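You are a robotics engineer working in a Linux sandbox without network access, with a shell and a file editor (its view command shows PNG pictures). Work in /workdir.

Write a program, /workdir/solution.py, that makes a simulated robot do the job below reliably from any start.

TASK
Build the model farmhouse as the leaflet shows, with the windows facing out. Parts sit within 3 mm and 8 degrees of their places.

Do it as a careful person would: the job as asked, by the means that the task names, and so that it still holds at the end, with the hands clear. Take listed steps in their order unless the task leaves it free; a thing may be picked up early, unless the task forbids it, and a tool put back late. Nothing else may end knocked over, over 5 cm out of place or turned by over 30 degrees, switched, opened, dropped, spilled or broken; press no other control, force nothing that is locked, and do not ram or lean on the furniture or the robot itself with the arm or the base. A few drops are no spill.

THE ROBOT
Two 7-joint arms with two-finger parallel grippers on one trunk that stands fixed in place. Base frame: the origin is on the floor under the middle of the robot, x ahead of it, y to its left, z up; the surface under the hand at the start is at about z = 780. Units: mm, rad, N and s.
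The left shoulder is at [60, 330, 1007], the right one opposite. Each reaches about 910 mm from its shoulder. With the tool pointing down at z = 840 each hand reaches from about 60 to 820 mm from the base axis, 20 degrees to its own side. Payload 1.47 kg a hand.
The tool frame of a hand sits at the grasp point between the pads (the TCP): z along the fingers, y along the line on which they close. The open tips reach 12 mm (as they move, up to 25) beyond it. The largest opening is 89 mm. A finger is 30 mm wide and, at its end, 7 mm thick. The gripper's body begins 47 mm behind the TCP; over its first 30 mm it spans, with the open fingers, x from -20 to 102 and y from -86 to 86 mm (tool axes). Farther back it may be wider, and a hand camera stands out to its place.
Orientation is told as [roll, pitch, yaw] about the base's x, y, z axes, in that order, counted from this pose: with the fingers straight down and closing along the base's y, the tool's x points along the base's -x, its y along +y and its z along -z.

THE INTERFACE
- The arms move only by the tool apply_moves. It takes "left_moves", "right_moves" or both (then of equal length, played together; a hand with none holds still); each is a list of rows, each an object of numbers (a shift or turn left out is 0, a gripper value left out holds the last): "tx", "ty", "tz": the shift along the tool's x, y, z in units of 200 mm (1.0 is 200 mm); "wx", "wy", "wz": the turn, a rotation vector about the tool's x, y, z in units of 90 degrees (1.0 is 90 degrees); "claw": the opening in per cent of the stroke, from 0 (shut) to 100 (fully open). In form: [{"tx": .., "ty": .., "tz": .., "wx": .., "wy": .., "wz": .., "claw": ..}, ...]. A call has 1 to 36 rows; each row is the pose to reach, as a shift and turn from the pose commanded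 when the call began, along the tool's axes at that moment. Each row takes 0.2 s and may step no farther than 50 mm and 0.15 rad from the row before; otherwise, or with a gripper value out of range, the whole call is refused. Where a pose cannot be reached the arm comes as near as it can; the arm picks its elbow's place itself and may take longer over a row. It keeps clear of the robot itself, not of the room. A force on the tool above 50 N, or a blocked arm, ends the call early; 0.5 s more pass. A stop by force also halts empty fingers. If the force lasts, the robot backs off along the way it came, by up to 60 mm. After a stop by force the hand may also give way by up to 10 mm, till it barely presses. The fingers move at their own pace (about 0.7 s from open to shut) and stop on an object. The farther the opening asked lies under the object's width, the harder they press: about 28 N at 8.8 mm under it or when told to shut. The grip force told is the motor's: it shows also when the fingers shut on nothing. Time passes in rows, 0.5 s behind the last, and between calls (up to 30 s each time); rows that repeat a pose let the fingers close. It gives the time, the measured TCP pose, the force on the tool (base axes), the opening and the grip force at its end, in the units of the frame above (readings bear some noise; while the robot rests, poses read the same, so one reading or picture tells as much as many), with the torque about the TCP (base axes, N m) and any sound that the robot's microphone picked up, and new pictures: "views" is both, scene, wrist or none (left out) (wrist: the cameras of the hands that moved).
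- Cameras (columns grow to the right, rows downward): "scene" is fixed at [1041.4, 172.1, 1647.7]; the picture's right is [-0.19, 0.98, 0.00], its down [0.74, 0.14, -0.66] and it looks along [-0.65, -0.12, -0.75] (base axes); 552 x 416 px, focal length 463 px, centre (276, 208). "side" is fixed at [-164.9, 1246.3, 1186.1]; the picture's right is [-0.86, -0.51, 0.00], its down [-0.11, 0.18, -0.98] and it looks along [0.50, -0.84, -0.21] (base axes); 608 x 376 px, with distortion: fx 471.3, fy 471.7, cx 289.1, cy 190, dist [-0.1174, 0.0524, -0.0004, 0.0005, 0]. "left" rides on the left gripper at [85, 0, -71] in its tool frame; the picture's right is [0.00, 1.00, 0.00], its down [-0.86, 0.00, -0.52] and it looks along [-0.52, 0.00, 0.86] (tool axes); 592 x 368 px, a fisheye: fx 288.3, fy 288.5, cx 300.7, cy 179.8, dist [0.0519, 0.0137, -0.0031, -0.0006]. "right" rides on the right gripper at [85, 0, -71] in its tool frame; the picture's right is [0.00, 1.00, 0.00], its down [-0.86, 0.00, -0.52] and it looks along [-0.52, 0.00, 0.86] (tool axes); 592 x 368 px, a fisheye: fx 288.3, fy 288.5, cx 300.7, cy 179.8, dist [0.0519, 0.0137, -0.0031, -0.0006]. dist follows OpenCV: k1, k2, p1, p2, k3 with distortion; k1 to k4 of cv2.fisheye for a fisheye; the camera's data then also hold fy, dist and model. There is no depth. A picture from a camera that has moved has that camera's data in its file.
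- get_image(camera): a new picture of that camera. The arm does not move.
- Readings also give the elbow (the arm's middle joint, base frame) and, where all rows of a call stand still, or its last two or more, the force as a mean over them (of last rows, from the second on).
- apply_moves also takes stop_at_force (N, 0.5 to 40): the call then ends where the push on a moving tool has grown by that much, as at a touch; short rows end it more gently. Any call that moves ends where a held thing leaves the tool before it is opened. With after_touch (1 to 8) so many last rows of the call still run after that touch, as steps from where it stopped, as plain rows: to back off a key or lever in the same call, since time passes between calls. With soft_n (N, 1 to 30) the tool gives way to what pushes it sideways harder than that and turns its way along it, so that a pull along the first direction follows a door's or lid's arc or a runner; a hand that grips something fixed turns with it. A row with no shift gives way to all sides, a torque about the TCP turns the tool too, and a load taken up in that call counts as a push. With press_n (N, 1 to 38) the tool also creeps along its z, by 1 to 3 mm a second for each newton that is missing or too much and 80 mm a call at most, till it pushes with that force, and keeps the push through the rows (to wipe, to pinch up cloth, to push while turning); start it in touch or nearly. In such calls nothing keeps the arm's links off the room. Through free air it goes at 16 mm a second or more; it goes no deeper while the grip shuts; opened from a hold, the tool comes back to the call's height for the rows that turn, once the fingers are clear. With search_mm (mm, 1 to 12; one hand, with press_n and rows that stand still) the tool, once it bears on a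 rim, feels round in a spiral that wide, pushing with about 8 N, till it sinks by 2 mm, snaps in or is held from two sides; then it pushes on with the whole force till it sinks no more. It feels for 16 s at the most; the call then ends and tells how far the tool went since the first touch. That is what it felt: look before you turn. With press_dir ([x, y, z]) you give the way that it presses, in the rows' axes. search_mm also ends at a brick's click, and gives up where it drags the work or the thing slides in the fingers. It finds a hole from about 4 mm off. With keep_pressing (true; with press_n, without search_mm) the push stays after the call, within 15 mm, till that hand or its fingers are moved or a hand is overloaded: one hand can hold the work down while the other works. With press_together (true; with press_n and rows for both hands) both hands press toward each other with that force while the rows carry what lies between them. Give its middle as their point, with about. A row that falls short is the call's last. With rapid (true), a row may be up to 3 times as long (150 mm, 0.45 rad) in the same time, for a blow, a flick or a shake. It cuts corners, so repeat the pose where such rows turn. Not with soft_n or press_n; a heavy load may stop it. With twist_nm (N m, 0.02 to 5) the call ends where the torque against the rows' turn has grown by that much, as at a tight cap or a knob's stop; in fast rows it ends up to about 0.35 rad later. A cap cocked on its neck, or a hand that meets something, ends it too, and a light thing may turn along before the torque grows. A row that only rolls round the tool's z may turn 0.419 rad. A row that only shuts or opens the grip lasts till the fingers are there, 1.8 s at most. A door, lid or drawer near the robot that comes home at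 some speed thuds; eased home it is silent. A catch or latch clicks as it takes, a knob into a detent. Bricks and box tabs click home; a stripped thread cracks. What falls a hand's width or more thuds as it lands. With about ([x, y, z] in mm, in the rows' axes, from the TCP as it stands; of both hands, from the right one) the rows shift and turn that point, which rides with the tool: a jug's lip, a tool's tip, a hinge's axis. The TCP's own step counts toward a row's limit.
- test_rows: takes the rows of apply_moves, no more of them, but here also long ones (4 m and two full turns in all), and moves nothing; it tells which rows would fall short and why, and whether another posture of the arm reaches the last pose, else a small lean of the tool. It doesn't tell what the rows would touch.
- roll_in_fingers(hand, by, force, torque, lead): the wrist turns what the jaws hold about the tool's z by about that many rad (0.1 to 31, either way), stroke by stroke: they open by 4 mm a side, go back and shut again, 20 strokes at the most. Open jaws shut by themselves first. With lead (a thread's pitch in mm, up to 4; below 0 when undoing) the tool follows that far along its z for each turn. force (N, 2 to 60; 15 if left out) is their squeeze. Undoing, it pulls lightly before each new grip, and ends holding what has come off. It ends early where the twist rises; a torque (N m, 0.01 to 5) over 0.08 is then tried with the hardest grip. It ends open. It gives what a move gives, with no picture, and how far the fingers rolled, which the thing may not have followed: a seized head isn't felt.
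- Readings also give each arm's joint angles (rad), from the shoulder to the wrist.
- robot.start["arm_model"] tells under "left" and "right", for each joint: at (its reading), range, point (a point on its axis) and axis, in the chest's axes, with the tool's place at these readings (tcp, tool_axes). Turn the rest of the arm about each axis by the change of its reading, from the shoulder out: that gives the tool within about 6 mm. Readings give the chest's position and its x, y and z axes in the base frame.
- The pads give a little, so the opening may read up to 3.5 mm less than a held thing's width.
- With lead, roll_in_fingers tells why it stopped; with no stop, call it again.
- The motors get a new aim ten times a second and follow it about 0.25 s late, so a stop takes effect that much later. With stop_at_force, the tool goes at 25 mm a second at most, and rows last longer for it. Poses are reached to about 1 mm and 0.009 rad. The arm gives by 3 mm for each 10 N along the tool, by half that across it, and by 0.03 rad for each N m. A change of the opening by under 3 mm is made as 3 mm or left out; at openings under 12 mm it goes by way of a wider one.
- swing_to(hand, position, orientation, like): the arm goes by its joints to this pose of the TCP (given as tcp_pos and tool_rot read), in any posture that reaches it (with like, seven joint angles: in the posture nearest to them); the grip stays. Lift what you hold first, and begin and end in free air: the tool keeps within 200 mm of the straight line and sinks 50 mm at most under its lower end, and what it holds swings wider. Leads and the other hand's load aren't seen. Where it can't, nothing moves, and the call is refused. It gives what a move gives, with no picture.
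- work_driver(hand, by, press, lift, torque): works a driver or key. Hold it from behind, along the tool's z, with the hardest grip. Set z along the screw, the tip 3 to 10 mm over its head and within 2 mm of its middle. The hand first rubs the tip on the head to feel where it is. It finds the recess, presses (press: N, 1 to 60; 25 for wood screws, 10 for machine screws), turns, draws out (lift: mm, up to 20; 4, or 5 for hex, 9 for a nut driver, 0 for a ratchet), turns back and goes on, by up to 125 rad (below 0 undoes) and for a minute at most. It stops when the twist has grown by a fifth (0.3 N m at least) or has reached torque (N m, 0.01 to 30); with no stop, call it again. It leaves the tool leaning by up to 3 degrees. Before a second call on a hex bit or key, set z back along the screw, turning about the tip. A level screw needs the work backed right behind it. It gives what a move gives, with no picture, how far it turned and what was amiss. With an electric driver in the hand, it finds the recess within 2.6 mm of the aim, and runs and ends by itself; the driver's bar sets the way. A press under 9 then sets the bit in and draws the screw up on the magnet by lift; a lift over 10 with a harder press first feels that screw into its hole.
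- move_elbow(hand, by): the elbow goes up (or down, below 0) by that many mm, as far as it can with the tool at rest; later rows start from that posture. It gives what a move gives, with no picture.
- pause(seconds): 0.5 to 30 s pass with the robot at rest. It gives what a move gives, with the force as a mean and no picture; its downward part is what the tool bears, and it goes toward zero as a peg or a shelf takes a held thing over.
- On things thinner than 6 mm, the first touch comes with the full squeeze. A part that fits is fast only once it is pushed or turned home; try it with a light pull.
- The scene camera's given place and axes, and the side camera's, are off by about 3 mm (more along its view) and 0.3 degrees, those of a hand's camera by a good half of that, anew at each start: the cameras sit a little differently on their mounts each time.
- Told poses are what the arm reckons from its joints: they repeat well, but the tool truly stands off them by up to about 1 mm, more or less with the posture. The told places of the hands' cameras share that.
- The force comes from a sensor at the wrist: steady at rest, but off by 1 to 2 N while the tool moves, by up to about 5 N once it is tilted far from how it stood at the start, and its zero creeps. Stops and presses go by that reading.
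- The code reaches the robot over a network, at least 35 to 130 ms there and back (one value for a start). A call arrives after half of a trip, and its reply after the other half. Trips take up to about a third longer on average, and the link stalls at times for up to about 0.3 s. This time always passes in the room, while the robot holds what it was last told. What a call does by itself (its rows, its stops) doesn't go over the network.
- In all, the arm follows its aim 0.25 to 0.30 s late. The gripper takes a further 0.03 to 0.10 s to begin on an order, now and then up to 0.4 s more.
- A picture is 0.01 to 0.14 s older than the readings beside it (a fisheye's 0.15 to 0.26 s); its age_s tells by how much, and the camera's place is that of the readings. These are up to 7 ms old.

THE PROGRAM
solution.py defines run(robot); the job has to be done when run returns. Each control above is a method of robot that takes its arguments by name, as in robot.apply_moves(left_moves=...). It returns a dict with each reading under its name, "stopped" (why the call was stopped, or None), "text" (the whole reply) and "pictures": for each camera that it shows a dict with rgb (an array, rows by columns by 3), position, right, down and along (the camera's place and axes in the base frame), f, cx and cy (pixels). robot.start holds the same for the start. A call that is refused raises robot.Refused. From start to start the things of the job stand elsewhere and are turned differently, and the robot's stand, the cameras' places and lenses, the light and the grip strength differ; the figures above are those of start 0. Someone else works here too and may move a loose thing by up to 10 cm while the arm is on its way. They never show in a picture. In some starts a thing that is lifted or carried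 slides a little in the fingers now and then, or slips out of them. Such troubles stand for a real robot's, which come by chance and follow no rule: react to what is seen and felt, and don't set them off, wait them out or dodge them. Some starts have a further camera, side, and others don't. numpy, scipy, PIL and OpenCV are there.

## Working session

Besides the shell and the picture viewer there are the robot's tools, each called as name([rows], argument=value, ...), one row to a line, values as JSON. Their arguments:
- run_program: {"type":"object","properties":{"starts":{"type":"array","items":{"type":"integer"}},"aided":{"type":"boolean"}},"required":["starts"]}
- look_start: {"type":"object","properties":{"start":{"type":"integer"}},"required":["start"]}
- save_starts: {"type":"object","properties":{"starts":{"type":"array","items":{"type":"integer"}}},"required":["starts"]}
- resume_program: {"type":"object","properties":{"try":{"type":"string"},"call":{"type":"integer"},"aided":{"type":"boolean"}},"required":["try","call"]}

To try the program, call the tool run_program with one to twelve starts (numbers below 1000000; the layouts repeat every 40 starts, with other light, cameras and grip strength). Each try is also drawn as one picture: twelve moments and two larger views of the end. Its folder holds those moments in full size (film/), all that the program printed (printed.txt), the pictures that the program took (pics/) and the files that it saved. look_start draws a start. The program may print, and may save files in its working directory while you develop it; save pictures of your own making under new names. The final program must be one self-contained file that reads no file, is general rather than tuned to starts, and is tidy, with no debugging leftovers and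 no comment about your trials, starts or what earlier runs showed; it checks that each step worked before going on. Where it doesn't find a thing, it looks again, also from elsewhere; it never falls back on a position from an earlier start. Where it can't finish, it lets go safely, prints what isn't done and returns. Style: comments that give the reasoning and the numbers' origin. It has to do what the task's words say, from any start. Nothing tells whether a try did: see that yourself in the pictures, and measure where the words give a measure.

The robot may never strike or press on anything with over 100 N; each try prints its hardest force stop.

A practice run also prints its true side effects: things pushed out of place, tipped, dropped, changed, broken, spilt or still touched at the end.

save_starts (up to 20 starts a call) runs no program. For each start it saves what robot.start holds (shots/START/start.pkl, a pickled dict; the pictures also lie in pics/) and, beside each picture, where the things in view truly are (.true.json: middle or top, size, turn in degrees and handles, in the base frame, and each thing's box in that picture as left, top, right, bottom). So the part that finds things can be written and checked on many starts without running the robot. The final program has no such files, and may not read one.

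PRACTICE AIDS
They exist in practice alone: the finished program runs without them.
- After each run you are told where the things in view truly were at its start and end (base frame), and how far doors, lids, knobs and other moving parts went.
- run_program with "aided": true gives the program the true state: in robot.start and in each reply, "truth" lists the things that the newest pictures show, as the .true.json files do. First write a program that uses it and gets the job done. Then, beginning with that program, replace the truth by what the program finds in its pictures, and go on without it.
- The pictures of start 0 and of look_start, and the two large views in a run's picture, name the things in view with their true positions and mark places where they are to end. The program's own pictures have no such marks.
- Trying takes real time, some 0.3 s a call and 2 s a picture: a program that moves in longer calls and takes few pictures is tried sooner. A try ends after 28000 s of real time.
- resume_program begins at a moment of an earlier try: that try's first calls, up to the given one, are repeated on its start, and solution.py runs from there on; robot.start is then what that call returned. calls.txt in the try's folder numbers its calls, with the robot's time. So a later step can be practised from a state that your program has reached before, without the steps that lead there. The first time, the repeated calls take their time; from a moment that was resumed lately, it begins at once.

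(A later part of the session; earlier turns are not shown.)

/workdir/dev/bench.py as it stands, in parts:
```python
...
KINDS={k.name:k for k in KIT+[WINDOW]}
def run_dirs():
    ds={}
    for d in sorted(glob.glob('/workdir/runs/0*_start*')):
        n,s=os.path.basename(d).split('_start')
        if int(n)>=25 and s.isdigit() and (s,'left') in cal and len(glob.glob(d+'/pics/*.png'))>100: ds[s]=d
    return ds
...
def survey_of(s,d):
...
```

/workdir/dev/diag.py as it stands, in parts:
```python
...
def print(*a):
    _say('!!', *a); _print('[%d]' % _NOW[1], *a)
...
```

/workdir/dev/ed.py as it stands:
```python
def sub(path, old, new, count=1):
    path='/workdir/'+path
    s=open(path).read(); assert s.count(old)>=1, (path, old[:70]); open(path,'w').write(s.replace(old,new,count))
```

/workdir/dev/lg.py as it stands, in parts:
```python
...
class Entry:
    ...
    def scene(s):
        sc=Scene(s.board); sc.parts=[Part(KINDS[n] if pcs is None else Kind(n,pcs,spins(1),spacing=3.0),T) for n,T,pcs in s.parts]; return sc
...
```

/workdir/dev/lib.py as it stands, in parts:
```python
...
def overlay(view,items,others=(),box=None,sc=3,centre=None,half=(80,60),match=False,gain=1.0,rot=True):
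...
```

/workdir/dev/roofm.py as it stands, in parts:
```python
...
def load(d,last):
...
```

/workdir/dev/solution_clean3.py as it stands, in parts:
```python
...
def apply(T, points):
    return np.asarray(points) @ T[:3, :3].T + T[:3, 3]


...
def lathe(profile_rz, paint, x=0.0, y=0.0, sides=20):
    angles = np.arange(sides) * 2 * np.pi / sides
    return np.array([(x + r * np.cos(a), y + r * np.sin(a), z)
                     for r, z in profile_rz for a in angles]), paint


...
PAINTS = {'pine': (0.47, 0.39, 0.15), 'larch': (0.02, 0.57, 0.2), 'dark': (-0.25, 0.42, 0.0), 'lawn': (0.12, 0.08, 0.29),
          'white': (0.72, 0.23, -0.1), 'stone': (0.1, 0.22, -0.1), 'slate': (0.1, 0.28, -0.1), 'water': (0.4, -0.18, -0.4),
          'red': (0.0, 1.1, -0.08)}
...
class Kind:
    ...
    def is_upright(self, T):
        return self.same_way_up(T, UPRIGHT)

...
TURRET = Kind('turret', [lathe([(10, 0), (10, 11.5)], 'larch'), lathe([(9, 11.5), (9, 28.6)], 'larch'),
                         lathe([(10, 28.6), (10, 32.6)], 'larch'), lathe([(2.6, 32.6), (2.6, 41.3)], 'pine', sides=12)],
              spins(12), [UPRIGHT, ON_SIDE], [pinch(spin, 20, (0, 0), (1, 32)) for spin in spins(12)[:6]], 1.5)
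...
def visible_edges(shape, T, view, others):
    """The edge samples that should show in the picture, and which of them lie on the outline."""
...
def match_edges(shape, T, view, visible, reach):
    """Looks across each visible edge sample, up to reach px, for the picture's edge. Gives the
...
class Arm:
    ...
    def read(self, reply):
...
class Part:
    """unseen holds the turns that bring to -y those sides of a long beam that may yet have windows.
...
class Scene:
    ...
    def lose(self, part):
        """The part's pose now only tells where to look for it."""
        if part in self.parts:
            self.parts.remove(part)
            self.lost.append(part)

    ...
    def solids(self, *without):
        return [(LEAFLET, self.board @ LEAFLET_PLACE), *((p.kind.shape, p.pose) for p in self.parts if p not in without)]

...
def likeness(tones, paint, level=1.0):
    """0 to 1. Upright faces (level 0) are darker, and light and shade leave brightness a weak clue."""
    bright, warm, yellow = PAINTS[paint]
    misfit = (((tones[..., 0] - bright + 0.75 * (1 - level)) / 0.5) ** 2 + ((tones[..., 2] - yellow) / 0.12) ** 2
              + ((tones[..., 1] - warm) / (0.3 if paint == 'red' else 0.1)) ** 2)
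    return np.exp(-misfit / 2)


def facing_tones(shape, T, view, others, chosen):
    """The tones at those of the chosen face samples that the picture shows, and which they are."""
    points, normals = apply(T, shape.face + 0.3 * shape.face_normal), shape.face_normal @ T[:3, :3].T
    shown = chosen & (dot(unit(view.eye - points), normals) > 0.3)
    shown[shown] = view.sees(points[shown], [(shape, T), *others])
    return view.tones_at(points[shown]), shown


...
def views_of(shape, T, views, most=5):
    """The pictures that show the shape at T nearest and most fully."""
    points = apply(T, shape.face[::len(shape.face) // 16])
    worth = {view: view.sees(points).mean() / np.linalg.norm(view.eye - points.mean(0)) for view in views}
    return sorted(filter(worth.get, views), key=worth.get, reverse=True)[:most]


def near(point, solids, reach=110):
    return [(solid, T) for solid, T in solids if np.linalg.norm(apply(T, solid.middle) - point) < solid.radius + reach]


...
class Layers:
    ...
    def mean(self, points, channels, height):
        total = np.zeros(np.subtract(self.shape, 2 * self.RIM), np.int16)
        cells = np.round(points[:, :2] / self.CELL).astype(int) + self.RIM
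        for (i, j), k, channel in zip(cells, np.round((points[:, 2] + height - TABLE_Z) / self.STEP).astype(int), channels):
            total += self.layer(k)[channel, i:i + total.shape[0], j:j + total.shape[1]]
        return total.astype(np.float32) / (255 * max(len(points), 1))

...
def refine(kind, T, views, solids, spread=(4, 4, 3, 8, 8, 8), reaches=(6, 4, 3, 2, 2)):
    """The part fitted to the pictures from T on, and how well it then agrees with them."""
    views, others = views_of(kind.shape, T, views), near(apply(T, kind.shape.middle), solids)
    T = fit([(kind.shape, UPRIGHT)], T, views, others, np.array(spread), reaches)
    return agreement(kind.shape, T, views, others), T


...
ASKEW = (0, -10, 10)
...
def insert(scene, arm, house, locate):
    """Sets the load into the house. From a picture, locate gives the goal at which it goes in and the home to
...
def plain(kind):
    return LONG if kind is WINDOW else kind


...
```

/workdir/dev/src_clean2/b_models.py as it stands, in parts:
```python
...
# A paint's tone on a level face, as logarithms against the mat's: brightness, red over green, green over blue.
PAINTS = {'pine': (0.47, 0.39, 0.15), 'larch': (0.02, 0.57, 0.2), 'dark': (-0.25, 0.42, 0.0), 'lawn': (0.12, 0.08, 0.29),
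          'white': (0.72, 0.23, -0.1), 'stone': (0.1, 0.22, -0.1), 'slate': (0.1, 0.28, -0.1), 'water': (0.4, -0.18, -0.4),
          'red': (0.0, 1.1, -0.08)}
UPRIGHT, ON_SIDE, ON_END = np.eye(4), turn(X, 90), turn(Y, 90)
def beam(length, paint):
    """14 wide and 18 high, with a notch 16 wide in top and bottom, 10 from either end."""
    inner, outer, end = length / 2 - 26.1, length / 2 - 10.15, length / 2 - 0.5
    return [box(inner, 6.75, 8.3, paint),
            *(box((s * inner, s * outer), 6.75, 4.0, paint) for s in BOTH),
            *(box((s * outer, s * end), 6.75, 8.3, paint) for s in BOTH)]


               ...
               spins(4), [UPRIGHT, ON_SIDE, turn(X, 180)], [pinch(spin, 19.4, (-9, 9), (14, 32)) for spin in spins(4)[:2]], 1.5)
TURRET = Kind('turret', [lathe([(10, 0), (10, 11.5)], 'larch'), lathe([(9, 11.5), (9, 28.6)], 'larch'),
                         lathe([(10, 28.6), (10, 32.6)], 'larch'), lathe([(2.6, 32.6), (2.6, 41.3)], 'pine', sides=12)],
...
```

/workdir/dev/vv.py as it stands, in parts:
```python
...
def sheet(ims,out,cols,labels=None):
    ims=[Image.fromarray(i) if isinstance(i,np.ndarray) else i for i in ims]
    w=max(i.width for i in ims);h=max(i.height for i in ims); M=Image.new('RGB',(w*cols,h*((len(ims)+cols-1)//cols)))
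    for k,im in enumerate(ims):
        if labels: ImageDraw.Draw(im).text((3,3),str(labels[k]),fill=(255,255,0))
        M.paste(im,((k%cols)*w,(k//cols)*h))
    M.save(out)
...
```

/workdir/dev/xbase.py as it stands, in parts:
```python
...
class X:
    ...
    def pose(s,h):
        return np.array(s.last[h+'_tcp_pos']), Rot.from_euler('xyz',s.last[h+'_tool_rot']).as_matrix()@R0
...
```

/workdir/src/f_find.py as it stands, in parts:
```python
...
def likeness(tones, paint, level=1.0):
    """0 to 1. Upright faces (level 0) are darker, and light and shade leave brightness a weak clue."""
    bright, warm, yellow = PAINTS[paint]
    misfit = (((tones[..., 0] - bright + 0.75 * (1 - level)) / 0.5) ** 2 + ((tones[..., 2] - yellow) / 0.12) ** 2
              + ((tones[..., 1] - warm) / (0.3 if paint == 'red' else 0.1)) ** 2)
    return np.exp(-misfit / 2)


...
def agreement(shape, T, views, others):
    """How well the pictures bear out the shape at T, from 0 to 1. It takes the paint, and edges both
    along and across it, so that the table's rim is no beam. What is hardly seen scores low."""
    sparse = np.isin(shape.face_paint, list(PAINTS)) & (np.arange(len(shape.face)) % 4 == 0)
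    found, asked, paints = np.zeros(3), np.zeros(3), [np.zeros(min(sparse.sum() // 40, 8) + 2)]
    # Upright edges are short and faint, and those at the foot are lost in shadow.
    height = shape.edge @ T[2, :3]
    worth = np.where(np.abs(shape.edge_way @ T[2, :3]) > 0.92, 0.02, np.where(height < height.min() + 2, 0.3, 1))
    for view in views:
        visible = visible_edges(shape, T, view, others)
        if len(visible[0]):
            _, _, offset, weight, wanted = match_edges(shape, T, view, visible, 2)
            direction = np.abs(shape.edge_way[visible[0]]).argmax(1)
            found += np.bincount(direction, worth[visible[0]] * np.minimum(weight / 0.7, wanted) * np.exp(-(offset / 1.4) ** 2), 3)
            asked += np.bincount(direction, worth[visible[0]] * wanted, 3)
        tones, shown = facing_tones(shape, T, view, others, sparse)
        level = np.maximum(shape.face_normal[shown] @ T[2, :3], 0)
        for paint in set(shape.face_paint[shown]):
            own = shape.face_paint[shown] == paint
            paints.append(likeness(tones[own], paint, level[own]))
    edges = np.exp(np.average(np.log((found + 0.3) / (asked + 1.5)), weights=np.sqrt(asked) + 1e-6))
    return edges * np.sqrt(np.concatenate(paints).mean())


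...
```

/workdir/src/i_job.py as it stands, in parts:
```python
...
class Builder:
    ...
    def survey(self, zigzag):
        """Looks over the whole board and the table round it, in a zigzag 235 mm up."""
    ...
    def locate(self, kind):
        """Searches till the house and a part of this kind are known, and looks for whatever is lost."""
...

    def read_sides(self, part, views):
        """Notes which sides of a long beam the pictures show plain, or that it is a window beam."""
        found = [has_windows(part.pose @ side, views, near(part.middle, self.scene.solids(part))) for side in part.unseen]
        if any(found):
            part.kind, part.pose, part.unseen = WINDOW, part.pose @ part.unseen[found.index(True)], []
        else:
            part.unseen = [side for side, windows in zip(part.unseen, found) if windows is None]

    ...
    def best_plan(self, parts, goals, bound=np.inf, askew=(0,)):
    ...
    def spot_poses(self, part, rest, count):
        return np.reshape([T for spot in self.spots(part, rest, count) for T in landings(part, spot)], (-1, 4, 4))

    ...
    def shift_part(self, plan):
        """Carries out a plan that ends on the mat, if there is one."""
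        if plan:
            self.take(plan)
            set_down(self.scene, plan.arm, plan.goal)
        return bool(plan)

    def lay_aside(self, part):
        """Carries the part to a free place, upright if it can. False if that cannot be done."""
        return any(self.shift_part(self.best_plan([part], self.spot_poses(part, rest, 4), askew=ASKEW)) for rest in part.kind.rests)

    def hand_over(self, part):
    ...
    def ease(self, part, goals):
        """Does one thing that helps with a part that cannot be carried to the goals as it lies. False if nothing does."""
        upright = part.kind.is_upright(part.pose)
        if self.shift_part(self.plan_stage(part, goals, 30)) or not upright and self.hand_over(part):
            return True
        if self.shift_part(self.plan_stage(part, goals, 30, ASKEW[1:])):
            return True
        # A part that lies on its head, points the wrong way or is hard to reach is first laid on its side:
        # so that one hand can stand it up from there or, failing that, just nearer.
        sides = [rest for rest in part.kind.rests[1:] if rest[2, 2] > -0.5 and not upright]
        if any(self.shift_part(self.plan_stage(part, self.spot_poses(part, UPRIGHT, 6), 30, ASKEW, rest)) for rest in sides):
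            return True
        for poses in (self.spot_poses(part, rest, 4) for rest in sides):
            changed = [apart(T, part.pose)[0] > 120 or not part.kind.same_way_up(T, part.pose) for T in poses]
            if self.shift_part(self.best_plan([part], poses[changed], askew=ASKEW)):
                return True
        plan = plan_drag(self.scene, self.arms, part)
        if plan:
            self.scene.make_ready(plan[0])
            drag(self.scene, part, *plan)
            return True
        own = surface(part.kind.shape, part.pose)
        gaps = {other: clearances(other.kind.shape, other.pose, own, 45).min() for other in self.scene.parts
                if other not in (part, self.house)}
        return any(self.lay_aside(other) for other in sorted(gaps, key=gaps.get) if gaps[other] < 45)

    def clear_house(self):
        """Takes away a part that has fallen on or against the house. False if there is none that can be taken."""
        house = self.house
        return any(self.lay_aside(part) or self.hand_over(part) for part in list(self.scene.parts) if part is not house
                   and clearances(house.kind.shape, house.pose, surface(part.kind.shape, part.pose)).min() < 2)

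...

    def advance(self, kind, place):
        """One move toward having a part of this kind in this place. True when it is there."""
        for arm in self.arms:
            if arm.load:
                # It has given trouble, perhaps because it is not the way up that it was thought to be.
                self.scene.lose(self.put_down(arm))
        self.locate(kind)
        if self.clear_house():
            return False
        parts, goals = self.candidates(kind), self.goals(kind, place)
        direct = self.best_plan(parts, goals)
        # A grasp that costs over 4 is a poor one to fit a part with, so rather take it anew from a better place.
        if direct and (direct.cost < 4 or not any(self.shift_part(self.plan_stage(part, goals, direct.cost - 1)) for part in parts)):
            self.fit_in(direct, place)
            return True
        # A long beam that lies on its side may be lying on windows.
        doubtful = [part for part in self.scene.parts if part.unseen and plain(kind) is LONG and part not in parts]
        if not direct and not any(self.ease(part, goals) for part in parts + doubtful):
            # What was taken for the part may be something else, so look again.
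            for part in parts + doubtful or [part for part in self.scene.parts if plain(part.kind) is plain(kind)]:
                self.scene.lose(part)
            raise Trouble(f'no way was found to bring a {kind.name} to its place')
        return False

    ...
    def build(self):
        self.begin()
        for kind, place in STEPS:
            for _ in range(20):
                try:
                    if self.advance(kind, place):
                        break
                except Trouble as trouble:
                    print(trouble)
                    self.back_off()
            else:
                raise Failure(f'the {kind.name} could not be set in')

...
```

```bash
cd /workdir && cat > dev/feat.py <<'E'
exec(open('/workdir/dev/bench.py').read().rsplit("if __name__",1)[0])
def feats(kind,T,views,solids):
    shape=kind.shape; views,others=views_of(shape,T,views),near(apply(T,shape.middle),solids)
    sparse = np.isin(shape.face_paint, list(PAINTS)) & (np.arange(len(shape.face)) % 4 == 0)
    found, asked, paints = np.zeros(3), np.zeros(3), []
    height = shape.edge @ T[2, :3]
    worth = np.where(np.abs(shape.edge_way @ T[2, :3]) > 0.92, 0.02, np.where(height < height.min() + 2, 0.3, 1))
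    nv=nf=fv=ff=0; per=[]; tn=[]
    for view in views:
        visible = visible_edges(shape, T, view, others); nv+=worth[visible[0]].sum(); nf+=worth[visible_edges(shape,T,view,[])[0]].sum()
        if len(visible[0]):
            _, _, offset, weight, wanted = match_edges(shape, T, view, visible, 2)
            direction = np.abs(shape.edge_way[visible[0]]).argmax(1)
            f=np.bincount(direction, worth[visible[0]] * np.minimum(weight / 0.7, wanted) * np.exp(-(offset / 1.4) ** 2), 3); a=np.bincount(direction, worth[visible[0]] * wanted, 3)
            found+=f; asked+=a; per.append((f,a))
        tones, shown = facing_tones(shape, T, view, others, sparse); fv+=shown.sum(); ff+=facing_tones(shape,T,view,[],sparse)[1].sum()
        level = np.maximum(shape.face_normal[shown] @ T[2, :3], 0)
        tn.append((tones,level,shape.face_paint[shown]))
        for paint in set(shape.face_paint[shown]):
            own = shape.face_paint[shown] == paint
            paints.append(likeness(tones[own], paint, level[own]))
    edges = np.exp(np.average(np.log((found + 0.3) / (asked + 1.5)), weights=np.sqrt(asked) + 1e-6))
    p=np.concatenate([np.zeros(min(sparse.sum() // 40, 8) + 2),*paints]).mean()
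    return dict(kind=kind.name,edges=edges,paint=p,score=edges*np.sqrt(p),eshare=nv/max(nf,1e-6),fshare=fv/max(ff,1),found=found,asked=asked,per=per,tones=tn,up=kind.is_upright(T),at=apply(T,shape.middle),T=T)
if __name__=='__main__':
    rows=[]
    for s,d in run_dirs().items():
        r=pickle.load(open(f'/workdir/dev/bench/{s}.pkl','rb')); views,B=survey_of(s,d); sc=Scene(B); sc.parts=[Part(KINDS[n],T) for n,T in r['parts']]
        for p in sc.parts:
            T=refine(p.kind,p.pose,views,sc.solids(p))[1]; rows.append(dict(feats(plain(p.kind),T,views,sc.solids(p)),s=s,true=True))
        for n,T,score in r['ghosts']:
            if score>0.17: rows.append(dict(feats(KINDS[n],T,views,sc.solids()),s=s,true=False))
    pickle.dump(rows,open('/tmp/feat.pkl','wb'))
E
time python dev/feat.py; cat > /tmp/t5.py <<'E'
import pickle,numpy as np
R=pickle.load(open('/tmp/feat.pkl','rb'))
f=lambda r:'%5s %-10s %.2f e%.2f p%.2f es%.2f fs%.2f up%d %s'%(r['s'],r['kind'],r['score'],r['edges'],r['paint'],r['eshare'],r['fshare'],r['up'],r['at'].round())
print('GHOSTS'); [print(f(r)) for r in sorted([r for r in R if not r['true']],key=lambda r:-r['score'])[:22]]
print('visible GHOSTS'); [print(f(r)) for r in sorted([r for r in R if not r['true'] and r['eshare']>0.4],key=lambda r:-r['score'])[:12]]
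print('TRUE'); [print(f(r)) for r in sorted([r for r in R if r['true']],key=lambda r:r['score'])[:18]]
print('TRUE hidden'); [print(f(r)) for r in sorted([r for r in R if r['true']],key=lambda r:r['eshare'])[:6]]
E
python /tmp/t5.py
```

```text
GHOSTS
 1016 balcony    0.41 e0.77 p0.28 es0.20 fs0.01 up0 [ 639. -353.  790.]
   44 balcony    0.40 e0.60 p0.44 es0.10 fs0.06 up0 [ 546. -407.  788.]
    4 balcony    0.38 e0.59 p0.43 es0.09 fs0.06 up0 [ 566. -402.  787.]
 2003 trough     0.37 e0.54 p0.47 es0.99 fs0.99 up1 [ 789. -330.  797.]
 2026 trough     0.36 e0.86 p0.18 es0.16 fs0.03 up0 [ 572. -477.  789.]
 1004 balcony    0.35 e0.54 p0.42 es0.10 fs0.05 up0 [ 542. -408.  788.]
   13 trough     0.34 e0.59 p0.33 es0.23 fs0.05 up0 [ 685. -538.  789.]
 2026 balcony    0.33 e0.58 p0.33 es0.19 fs0.08 up1 [ 564. -464.  790.]
 2032 balcony    0.33 e0.82 p0.16 es0.04 fs0.01 up0 [ 459. -423.  799.]
   41 trough     0.33 e0.75 p0.19 es0.16 fs0.03 up0 [ 561. -544.  789.]
 1028 trough     0.33 e0.52 p0.41 es0.18 fs0.05 up0 [ 372. -292.  801.]
 1008 trough     0.33 e0.63 p0.27 es0.53 fs0.34 up0 [ 490. -537.  795.]
   39 balcony    0.32 e0.79 p0.17 es0.04 fs0.01 up0 [ 561. -523.  799.]
   42 trough     0.32 e0.57 p0.31 es0.11 fs0.03 up0 [ 486. -490.  799.]
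 4028 balcony    0.31 e0.84 p0.14 es0.04 fs0.01 up0 [ 459. -323.  799.]
 2019 trough     0.31 e0.49 p0.40 es0.82 fs0.97 up0 [670. -66. 793.]
 2003 trough     0.31 e0.51 p0.37 es0.99 fs0.98 up0 [ 788. -330.  797.]
 4006 trough     0.31 e0.62 p0.24 es0.11 fs0.01 up0 [ 439. -348.  799.]
   43 trough     0.31 e0.49 p0.39 es0.23 fs0.02 up0 [ 775. -520.  799.]
 4001 trough     0.31 e0.66 p0.22 es0.18 fs0.03 up0 [ 562. -545.  790.]
 1028 balcony    0.31 e0.57 p0.28 es0.38 fs0.28 up0 [ 485. -354.  796.]
 4028 chimney    0.30 e0.40 p0.58 es0.93 fs0.93 up0 [520. -40. 794.]
visible GHOSTS
 2003 trough     0.37 e0.54 p0.47 es0.99 fs0.99 up1 [ 789. -330.  797.]
 1008 trough     0.33 e0.63 p0.27 es0.53 fs0.34 up0 [ 490. -537.  795.]
 2019 trough     0.31 e0.49 p0.40 es0.82 fs0.97 up0 [670. -66. 793.]
 2003 trough     0.31 e0.51 p0.37 es0.99 fs0.98 up0 [ 788. -330.  797.]
 4028 chimney    0.30 e0.40 p0.58 es0.93 fs0.93 up0 [520. -40. 794.]
 2003 trough     0.30 e0.49 p0.37 es0.99 fs0.99 up0 [ 788. -330.  797.]
   23 balcony    0.30 e0.61 p0.24 es0.44 fs0.27 up0 [ 537. -505.  796.]
   32 chimney    0.30 e0.41 p0.54 es0.88 fs0.87 up0 [522. 123. 788.]
 1028 balcony    0.30 e0.57 p0.27 es0.40 fs0.22 up0 [ 485. -354.  796.]
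   40 chimney    0.30 e0.37 p0.64 es0.92 fs0.94 up0 [575. -48. 794.]
   32 balcony    0.29 e0.62 p0.22 es0.43 fs0.27 up0 [ 485. -455.  795.]
 1028 trough     0.29 e0.45 p0.40 es0.67 fs0.78 up0 [523. -62. 795.]
TRUE
 2003 trough     0.29 e0.64 p0.20 es0.06 fs0.01 up0 [ 782. -518.  801.]
   52 short beam 0.31 e0.37 p0.69 es0.93 fs0.95 up1 [289. 368. 785.]
 5015 short beam 0.31 e0.39 p0.66 es1.00 fs1.00 up1 [300. 231. 797.]
 2026 turret     0.31 e0.48 p0.42 es1.00 fs1.00 up1 [ 483. -241.  810.]
 4012 short beam 0.33 e0.40 p0.67 es0.91 fs0.91 up1 [304. 370. 787.]
 4032 long beam  0.34 e0.49 p0.47 es1.00 fs1.00 up1 [421. 170. 796.]
 1015 turret     0.34 e0.49 p0.48 es1.00 fs1.00 up1 [286.   1. 810.]
 4001 short beam 0.35 e0.44 p0.64 es1.00 fs1.00 up1 [558. 171. 798.]
   30 turret     0.35 e0.49 p0.51 es1.00 fs1.00 up1 [ 381. -241.  809.]
   24 turret     0.36 e0.52 p0.48 es1.00 fs1.00 up1 [259. -79. 812.]
 2003 turret     0.36 e0.50 p0.53 es1.00 fs1.00 up1 [ 546. -361.  809.]
 4012 long beam  0.37 e0.52 p0.49 es1.00 fs1.00 up1 [514. 190. 795.]
   24 short beam 0.37 e0.45 p0.68 es1.00 fs1.00 up0 [526. 310. 786.]
 1028 turret     0.37 e0.56 p0.44 es0.95 fs0.92 up1 [ 399. -144.  810.]
   13 turret     0.37 e0.55 p0.45 es1.00 fs1.00 up1 [ 566. -362.  810.]
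 2032 turret     0.37 e0.56 p0.44 es0.99 fs1.00 up1 [ 312. -239.  810.]
    6 long beam  0.37 e0.55 p0.47 es1.00 fs1.00 up1 [462. 283. 797.]
    6 turret     0.37 e0.56 p0.45 es1.00 fs1.00 up1 [ 457. -108.  809.]
TRUE hidden
 2003 trough     0.29 e0.64 p0.20 es0.06 fs0.01 up0 [ 782. -518.  801.]
 1009 spire      0.72 e0.87 p0.68 es0.90 fs0.84 up1 [ 408. -123.  808.]
 4012 short beam 0.33 e0.40 p0.67 es0.91 fs0.91 up1 [304. 370. 787.]
 1009 balcony    0.45 e0.69 p0.43 es0.93 fs0.90 up1 [448. -77. 800.]
 4006 gable      0.45 e0.62 p0.53 es0.93 fs0.91 up0 [ 444. -428.  785.]
   52 short beam 0.31 e0.37 p0.69 es0.93 fs0.95 up1 [289. 368. 785.]
real	2m15.530s
user	2m26.304s
sys	0m0.931s
```

```bash
cd /workdir && cat > /tmp/t6.py <<'E'
exec(open('/workdir/dev/bench.py').read().rsplit("if __name__",1)[0])
R=pickle.load(open('/tmp/feat.pkl','rb'))
for kind in dict.fromkeys(r['kind'] for r in R):
    rs=[r for r in R if r['true'] and r['kind']==kind and r['fshare']>0.5]
    gs=[r for r in R if not r['true'] and r['kind']==kind and r['fshare']>0.25 and not (r['s']=='2003' and abs(r['at'][0]-788)<5)]
    print(kind,len(rs),'score',np.percentile([r['score'] for r in rs],[0,5,50]).round(2),'edges',np.percentile([r['edges'] for r in rs],[0,5,50]).round(2),'paint',np.percentile([r['paint'] for r in rs],[0,5,50]).round(2),'ghost',np.sort([r['score']*min(1,(r['fshare']/.5)**.5) for r in gs])[::-1][:4].round(2))
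    t,l,p=(np.concatenate([x[k] for r in rs for x in r['tones']]) for k in range(3))
    for paint in set(p):
        for name,m in (('level',(p==paint)&(l>0.7)),('upright',(p==paint)&(l<0.3))):
            if m.sum()>200: print('    %-6s %-7s n%6d'%(paint,name,m.sum()),'median-table',(np.median(t[m],0)-PAINTS[paint]+[0.75*(1-l[m].mean()),0,0]).round(2),'spread',(np.diff(np.percentile(t[m],[16,84],axis=0),axis=0)[0]/2).round(2),'like %.2f'%likeness(t[m],paint,l[m]).mean())
ims=[]
for s in ('2026','1015','30','24','11','22'):
    d=run_dirs()[s]; r=pickle.load(open(f'/workdir/dev/bench/{s}.pkl','rb')); views,B=survey_of(s,d); T=dict(r['parts'])['turret']
    for v in views_of(TURRET.shape,T,views,5): ims.append(overlay(v,[(TURRET.shape,T)] if s in('2026','1015') else [],half=(28,28),sc=4,centre=apply(T,TURRET.shape.middle)))
sheet(ims[:20],'/tmp/a.png',5)
E
python /tmp/t6.py
```

```text
base 59 score [0.52 0.54 0.62] edges [0.61 0.63 0.71] paint [0.69 0.71 0.75] ghost []
    lawn   level   n 56436 median-table [ 0.17  0.01 -0.  ] spread [0.21 0.01 0.02] like 0.82
    lawn   upright n  2864 median-table [ 0.17 -0.03  0.03] spread [0.22 0.02 0.13] like 0.54
    pine   level   n 12676 median-table [ 0.15 -0.01 -0.02] spread [0.17 0.03 0.04] like 0.80
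    pine   upright n 10909 median-table [0.36 0.01 0.07] spread [0.22 0.06 0.1 ] like 0.44
    dark   level   n  8921 median-table [ 0.24 -0.   -0.02] spread [0.16 0.05 0.05] like 0.69
    dark   upright n   223 median-table [ 0.22 -0.04  0.18] spread [0.21 0.05 0.08] like 0.29
    white  level   n 30556 median-table [ 0.19 -0.   -0.05] spread [0.13 0.01 0.02] like 0.80
    white  upright n  8463 median-table [ 0.18 -0.01  0.09] spread [0.18 0.02 0.04] like 0.58
roof 59 score [0.47 0.52 0.63] edges [0.55 0.57 0.7 ] paint [0.69 0.75 0.81] ghost []
    white  level   n  1191 median-table [-0.21  0.02 -0.03] spread [0.21 0.02 0.02] like 0.76
    white  upright n   648 median-table [ 0.14  0.04 -0.01] spread [0.23 0.02 0.02] like 0.79
    pine   level   n   243 median-table [ 0.18 -0.03 -0.07] spread [0.13 0.02 0.03] like 0.68
    pine   upright n   854 median-table [ 0.34  0.02 -0.02] spread [0.21 0.05 0.08] like 0.57
    slate  level   n 82180 median-table [ 0.13  0.01 -0.01] spread [0.19 0.02 0.02] like 0.86
    slate  upright n  1276 median-table [ 0.29 -0.    0.04] spread [0.3  0.07 0.05] like 0.53
    dark   level   n  9036 median-table [ 0.21 -0.02 -0.06] spread [0.23 0.05 0.07] like 0.62
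    dark   upright n  5638 median-table [0.2  0.07 0.06] spread [0.28 0.05 0.06] like 0.52
gable 118 score [0.42 0.49 0.59] edges [0.55 0.63 0.74] paint [0.53 0.56 0.64] ghost [0.24 0.23 0.21 0.2 ]
    larch  level   n 38865 median-table [ 0.12  0.02 -0.02] spread [0.17 0.05 0.08] like 0.68
    larch  upright n 28313 median-table [0.14 0.04 0.05] spread [0.22 0.06 0.06] like 0.58
long beam 354 score [0.34 0.4  0.48] edges [0.49 0.55 0.65] paint [0.44 0.47 0.55] ghost [0.26 0.26 0.25 0.25]
    larch  level   n116060 median-table [ 0.18 -0.   -0.03] spread [0.18 0.05 0.08] like 0.67
    larch  upright n 84260 median-table [ 0.18 -0.01  0.04] spread [0.28 0.14 0.1 ] like 0.42
short beam 354 score [0.31 0.43 0.55] edges [0.37 0.52 0.65] paint [0.52 0.63 0.72] ghost [0.27 0.25 0.25 0.25]
    pine   level   n 86420 median-table [ 0.15 -0.01 -0.02] spread [0.17 0.03 0.04] like 0.81
    pine   upright n 62936 median-table [0.1  0.01 0.04] spread [0.28 0.06 0.06] like 0.60
balcony 59 score [0.42 0.43 0.5 ] edges [0.57 0.6  0.67] paint [0.43 0.46 0.54] ghost [0.23 0.22 0.22 0.21]
    dark   level   n 21602 median-table [-0.02 -0.02 -0.03] spread [0.28 0.06 0.04] like 0.66
    dark   upright n 24313 median-table [0.07 0.03 0.04] spread [0.3  0.11 0.05] like 0.46
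trough 58 score [0.39 0.41 0.47] edges [0.52 0.56 0.61] paint [0.41 0.52 0.61] ghost [0.31 0.29 0.28 0.28]
    stone  level   n  6389 median-table [ 0.16 -0.04 -0.07] spread [0.2  0.11 0.09] like 0.51
    stone  upright n 10833 median-table [0.17 0.02 0.04] spread [0.21 0.06 0.04] like 0.66
    water  level   n  7729 median-table [ 0.13 -0.    0.01] spread [0.13 0.11 0.04] like 0.61
turret 59 score [0.31 0.36 0.44] edges [0.48 0.5  0.61] paint [0.42 0.45 0.51] ghost [0.26 0.23 0.23 0.2 ]
    larch  level   n  5420 median-table [ 0.13 -0.03 -0.04] spread [0.19 0.06 0.07] like 0.63
    larch  upright n  9799 median-table [ 0.1  -0.01  0.04] spread [0.27 0.1  0.11] like 0.47
    pine   level   n   475 median-table [-0.05  0.02 -0.02] spread [0.19 0.06 0.05] like 0.73
    pine   upright n   801 median-table [0.39 0.11 0.06] spread [0.14 0.04 0.04] like 0.34
spire 59 score [0.55 0.6  0.69] edges [0.69 0.73 0.83] paint [0.61 0.62 0.69] ghost []
    red    level   n   231 median-table [-0.03 -0.52  0.04] spread [0.18 0.28 0.04] like 0.29
    red    upright n  6104 median-table [ 0.13 -0.01  0.04] spread [0.28 0.28 0.04] like 0.62
chimney 59 score [0.49 0.51 0.6 ] edges [0.62 0.64 0.73] paint [0.6  0.62 0.68] ghost [0.3  0.3  0.3  0.29]
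    red    level   n  6390 median-table [ 0.06 -0.06 -0.03] spread [0.17 0.17 0.03] like 0.74
    red    upright n  1373 median-table [ 0.59 -0.35 -0.  ] spread [0.25 0.26 0.04] like 0.30
    white  level   n   275 median-table [ 0.2  -0.   -0.04] spread [0.06 0.02 0.01] like 0.82
    white  upright n 11069 median-table [ 0.22 -0.    0.  ] spread [0.24 0.04 0.03] like 0.71
```

View /tmp/a.png

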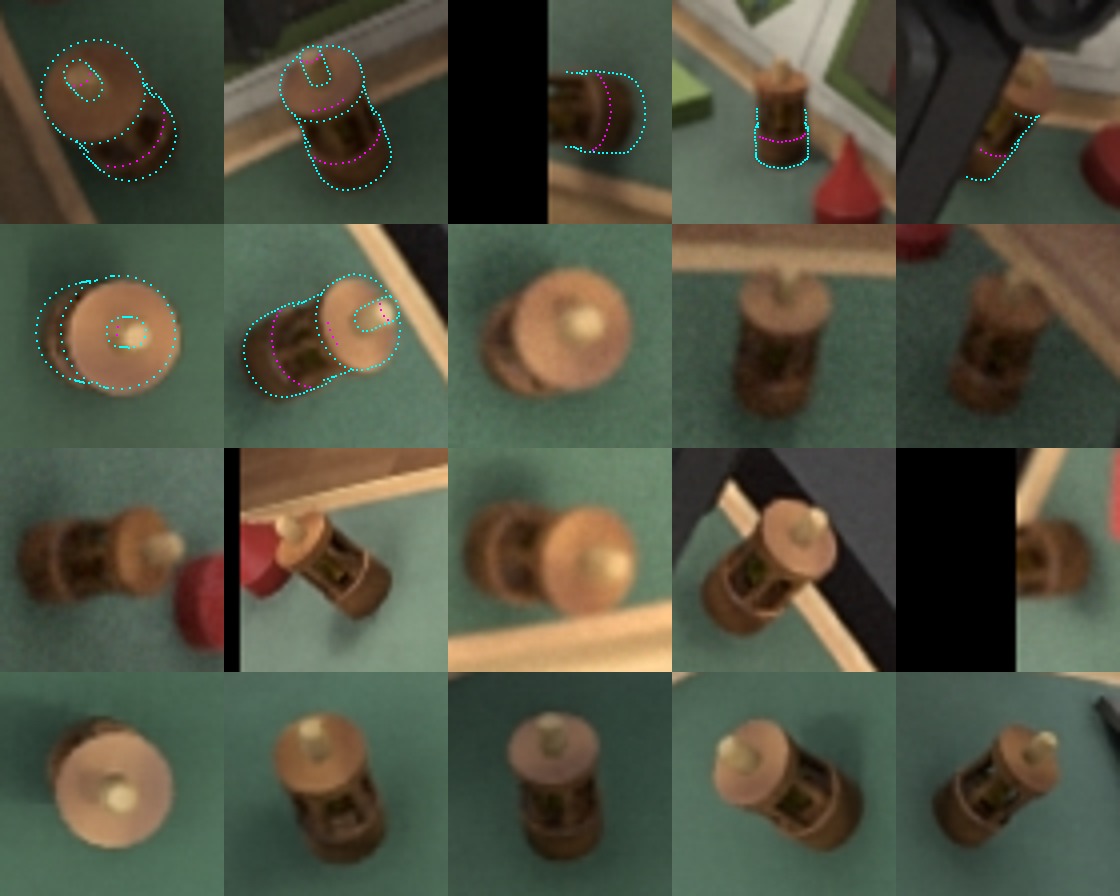

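```bash
cd /workdir && python - <<'E'
import sys; sys.path.insert(0,'dev')
from ed import sub
sub('src/b_models.py',"""PAINTS = {'pine': (0.47, 0.39, 0.15), 'larch': (0.02, 0.57, 0.2), 'dark': (-0.25, 0.42, 0.0), 'lawn': (0.12, 0.08, 0.29),
          'white': (0.72, 0.23, -0.1), 'stone': (0.1, 0.22, -0.1), 'slate': (0.1, 0.28, -0.1), 'water': (0.4, -0.18, -0.4),
          'red': (0.0, 1.1, -0.08)}""","""PAINTS = {'pine': (0.61, 0.39, 0.13), 'larch': (0.18, 0.57, 0.17), 'dark': (-0.16, 0.42, -0.03), 'lawn': (0.29, 0.09, 0.29),
          'white': (0.91, 0.23, -0.14), 'stone': (0.27, 0.22, -0.14), 'slate': (0.23, 0.29, -0.11), 'water': (0.53, -0.18, -0.39),
          'red': (0.1, 1.07, -0.11)}""")
sub('src/b_models.py',"lathe([(9, 11.5), (9, 28.6)], 'larch')","lathe([(9, 11.5), (9, 28.6)], 'posts')")
sub('src/f_find.py','''    """0 to 1. Upright faces (level 0) are darker, and light and shade leave brightness a weak clue."""
    bright, warm, yellow = PAINTS[paint]
    misfit = (((tones[..., 0] - bright + 0.75 * (1 - level)) / 0.5) ** 2 + ((tones[..., 2] - yellow) / 0.12) ** 2
''','''    """0 to 1. Upright faces (level 0) are darker and yellower, and light and shade leave brightness a weak clue."""
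    bright, warm, yellow = PAINTS[paint]
    misfit = (((tones[..., 0] - bright + 0.75 * (1 - level)) / 0.5) ** 2 + ((tones[..., 2] - yellow - 0.07 * (1 - level)) / 0.12) ** 2
''')
sub('src/f_find.py','''so that the table's rim is no beam. What is hardly seen scores low."""''','''so that the table's rim is no beam. What is hardly seen scores low, and so
    does what other things hide by more than half: the little that shows may be their own edge."""''')
sub('src/f_find.py','''    found, asked, paints = np.zeros(3), np.zeros(3), [np.zeros(min(sparse.sum() // 40, 8) + 2)]
''','''    found, asked, alike, shown_faces, bare_faces = np.zeros(3), np.zeros(3), 0, 0, 0
''')
sub('src/f_find.py','''            paints.append(likeness(tones[own], paint, level[own]))
''','''            alike += likeness(tones[own], paint, level[own]).sum()
        shown_faces += len(tones)
        bare_faces += len(facing_tones(shape, T, view, [], sparse)[0]) if others else 0
''')
sub('src/f_find.py','''    return edges * np.sqrt(np.concatenate(paints).mean())''','''    return edges * np.sqrt(alike / (max(shown_faces, bare_faces / 2) + min(sparse.sum() // 40, 8) + 2))''')
sub('src/f_find.py','found, asked, alike, shown_faces','found, asked, painted, shown_faces')
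sub('src/f_find.py','            alike += likeness','            painted += likeness')
sub('src/f_find.py','np.sqrt(alike / (max','np.sqrt(painted / (max')

sub('src/i_job.py','''    def lay_aside(self, part):
        """Carries the part to a free place, upright if it can. False if that cannot be done."""
        return any(self.shift_part(self.best_plan([part], self.spot_poses(part, rest, 4), askew=ASKEW)) for rest in part.kind.rests)
''','''    def lay_aside(self, part, least=0):
        """Carries the part to a free place at least so far off, upright if it can. False if that cannot be done."""
        for poses in (self.spot_poses(part, rest, 4) for rest in part.kind.rests):
            far = np.linalg.norm(poses[:, :3, 3] - part.pose[:3, 3], axis=1) >= least
            if self.shift_part(self.best_plan([part], poses[far], askew=ASKEW)):
                return True
        return False
''')
sub('src/i_job.py','any(self.lay_aside(other) for other in','any(self.lay_aside(other, 45) for other in')
sub('src/i_job.py','''    def advance(self, kind, place):
        """One move toward having a part of this kind in this place. True when it is there."""
''','''    def advance(self, kind, place, afresh):
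        """One move toward having a part of this kind in this place. True when it is there."""
''')
sub('src/i_job.py','''        self.locate(kind)
        if self.clear_house():''','''        if afresh:
            self.reconsider(kind)
        self.locate(kind)
        if self.clear_house():''')
sub('src/i_job.py','''    def read_sides(self''','''    def reconsider(self, kind):
        """A search in one place may settle on something that is only like the part. Here that has to beat all else on the table."""
        for part in [part for part in self.scene.parts if plain(part.kind) is plain(kind)]:
            self.scene.lose(part)
        self.survey(1)

    def read_sides(self''')
sub('src/i_job.py','''            for _ in range(20):
                try:
                    if self.advance(kind, place):''','''            # A step takes one to three moves, and about three more for each slip.
            for count in range(1, 25):
                try:
                    if self.advance(kind, place, afresh=count % 7 == 0):''')
E
sed -i "s/score=edges\*np.sqrt(p),/score=agreement(shape,T,views,others),/" dev/feat.py
bash build.sh && python dev/lint.py && python dev/feat.py && sed -i "s/r\['score'\]\*min(1,(r\['fshare'\]\/.5)\*\*.5)/r['score']/; s/and r\['fshare'\]>0.25 and not/and not/" /tmp/t6.py && python /tmp/t6.py | grep -v "^    " ; python /tmp/t5.py | head -12
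```

```text
2120 solution.py
longest line 153 | triple blanks 0
2091 print(trouble)
2104 print(trouble)
2118 print(f'Not done: {failure}. Still to be set in: {", ".join(kind.name for kind in builder.wanted)}.')
base 59 score [0.55 0.57 0.64] edges [0.61 0.63 0.71] paint [0.78 0.79 0.82] ghost []
roof 59 score [0.49 0.52 0.64] edges [0.55 0.57 0.7 ] paint [0.77 0.79 0.84] ghost []
gable 118 score [0.43 0.5  0.61] edges [0.55 0.63 0.74] paint [0.47 0.62 0.68] ghost [0.24 0.22 0.21 0.2 ]
long beam 354 score [0.36 0.42 0.51] edges [0.49 0.55 0.65] paint [0.49 0.54 0.61] ghost [0.25 0.25 0.24 0.24]
short beam 354 score [0.31 0.44 0.57] edges [0.37 0.52 0.65] paint [0.59 0.67 0.76] ghost [0.27 0.25 0.25 0.25]
balcony 59 score [0.43 0.44 0.51] edges [0.57 0.6  0.67] paint [0.45 0.48 0.56] ghost [0.24 0.24 0.24 0.23]
trough 58 score [0.41 0.43 0.49] edges [0.52 0.56 0.61] paint [0.4  0.57 0.65] ghost [0.31 0.3  0.29 0.28]
turret 59 score [0.31 0.37 0.44] edges [0.47 0.49 0.59] paint [0.39 0.49 0.56] ghost [0.2  0.2  0.19 0.18]
spire 59 score [0.55 0.61 0.68] edges [0.69 0.73 0.83] paint [0.61 0.63 0.69] ghost []
chimney 59 score [0.52 0.54 0.61] edges [0.62 0.64 0.73] paint [0.67 0.67 0.71] ghost [0.3  0.3  0.29 0.28]
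GHOSTS
 2003 trough     0.39 e0.54 p0.51 es0.99 fs0.99 up1 [ 789. -330.  797.]
 2003 trough     0.32 e0.51 p0.40 es0.99 fs0.98 up0 [ 788. -330.  797.]
 2003 trough     0.32 e0.49 p0.42 es0.99 fs0.99 up0 [ 788. -330.  797.]
 1028 trough     0.31 e0.45 p0.46 es0.67 fs0.78 up0 [523. -62. 795.]
 2019 trough     0.30 e0.49 p0.37 es0.82 fs0.97 up0 [670. -66. 793.]
 4028 chimney    0.30 e0.40 p0.55 es0.93 fs0.93 up0 [520. -40. 794.]
   40 chimney    0.30 e0.37 p0.63 es0.92 fs0.94 up0 [575. -48. 794.]
 2039 chimney    0.29 e0.38 p0.59 es0.91 fs0.84 up0 [654. 164. 782.]
 5009 trough     0.29 e0.39 p0.56 es0.76 fs0.73 up0 [521. -68. 793.]
   32 chimney    0.28 e0.41 p0.48 es0.88 fs0.87 up0 [522. 123. 788.]
 1008 trough     0.28 e0.63 p0.30 es0.53 fs0.34 up0 [ 490. -537.  795.]
```

```bash
cd /workdir && ls && wc -l solution.py && python dev/lint.py && cat build.sh && ls runs | tail -20
```

```text
__pycache__
build.sh
dev
lst.py
mont.py
pics
runs
shots
solution.py
src
start0
stats.py
2120 solution.py
longest line 153 | triple blanks 0
2091 print(trouble)
2104 print(trouble)
2118 print(f'Not done: {failure}. Still to be set in: {", ".join(kind.name for kind in builder.wanted)}.')
cd /workdir; cat src/[a-z]_*.py > solution.py; if [ "$1" = diag ]; then cat dev/diag.py >> solution.py; fi; python -m py_compile solution.py && wc -l solution.py
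041_start2032
041_start2039
041_start35
041_start38
042_start4001
042_start4006
042_start4012
042_start4017
042_start4023
042_start4028
042_start4032
042_start4037
045_start4
045_start4023
045_start5003
045_start5009
045_start5015
045_start5027
045_start5036
045_start83
```

```bash
cd /workdir && cp solution.py dev/solution_clean4.py && ls src dev
```

```text
dev:
__pycache__
bench
bench.py
det
det.sh
diag.py
drift.py
drift2.py
drift3.py
driftsum.py
ed.py
ends.py
feat.py
finals.py
fingerfit.py
geo.py
hist.py
labsum.sh
lastfilm.py
lg.py
lib.py
lint.py
meas.pkl
measure.py
mont.py
param.py
pk.py
ring_tail.py
ringm.py
roofm.py
roofm2.py
seat.py
solution_clean1.py
solution_clean2.py
solution_clean3.py
solution_clean4.py
src_clean1
src_clean2
summ.py
surv.py
t_ease.py
t_lab.py
t_straight.py
tanchor.py
tboard.py
tboard2.py
tcal.py
tcast.py
tdet.py
tfind.py
tload.py
tmiss.py
toffer.py
toffer2.py
tplan.py
tref.py
tring.py
troute.py
tsurv.py
vv.py
xbase.py

src:
a_geometry.py
b_models.py
c_view.py
d_arm.py
e_scene.py
f_find.py
g_plan.py
h_handle.py
i_job.py
```

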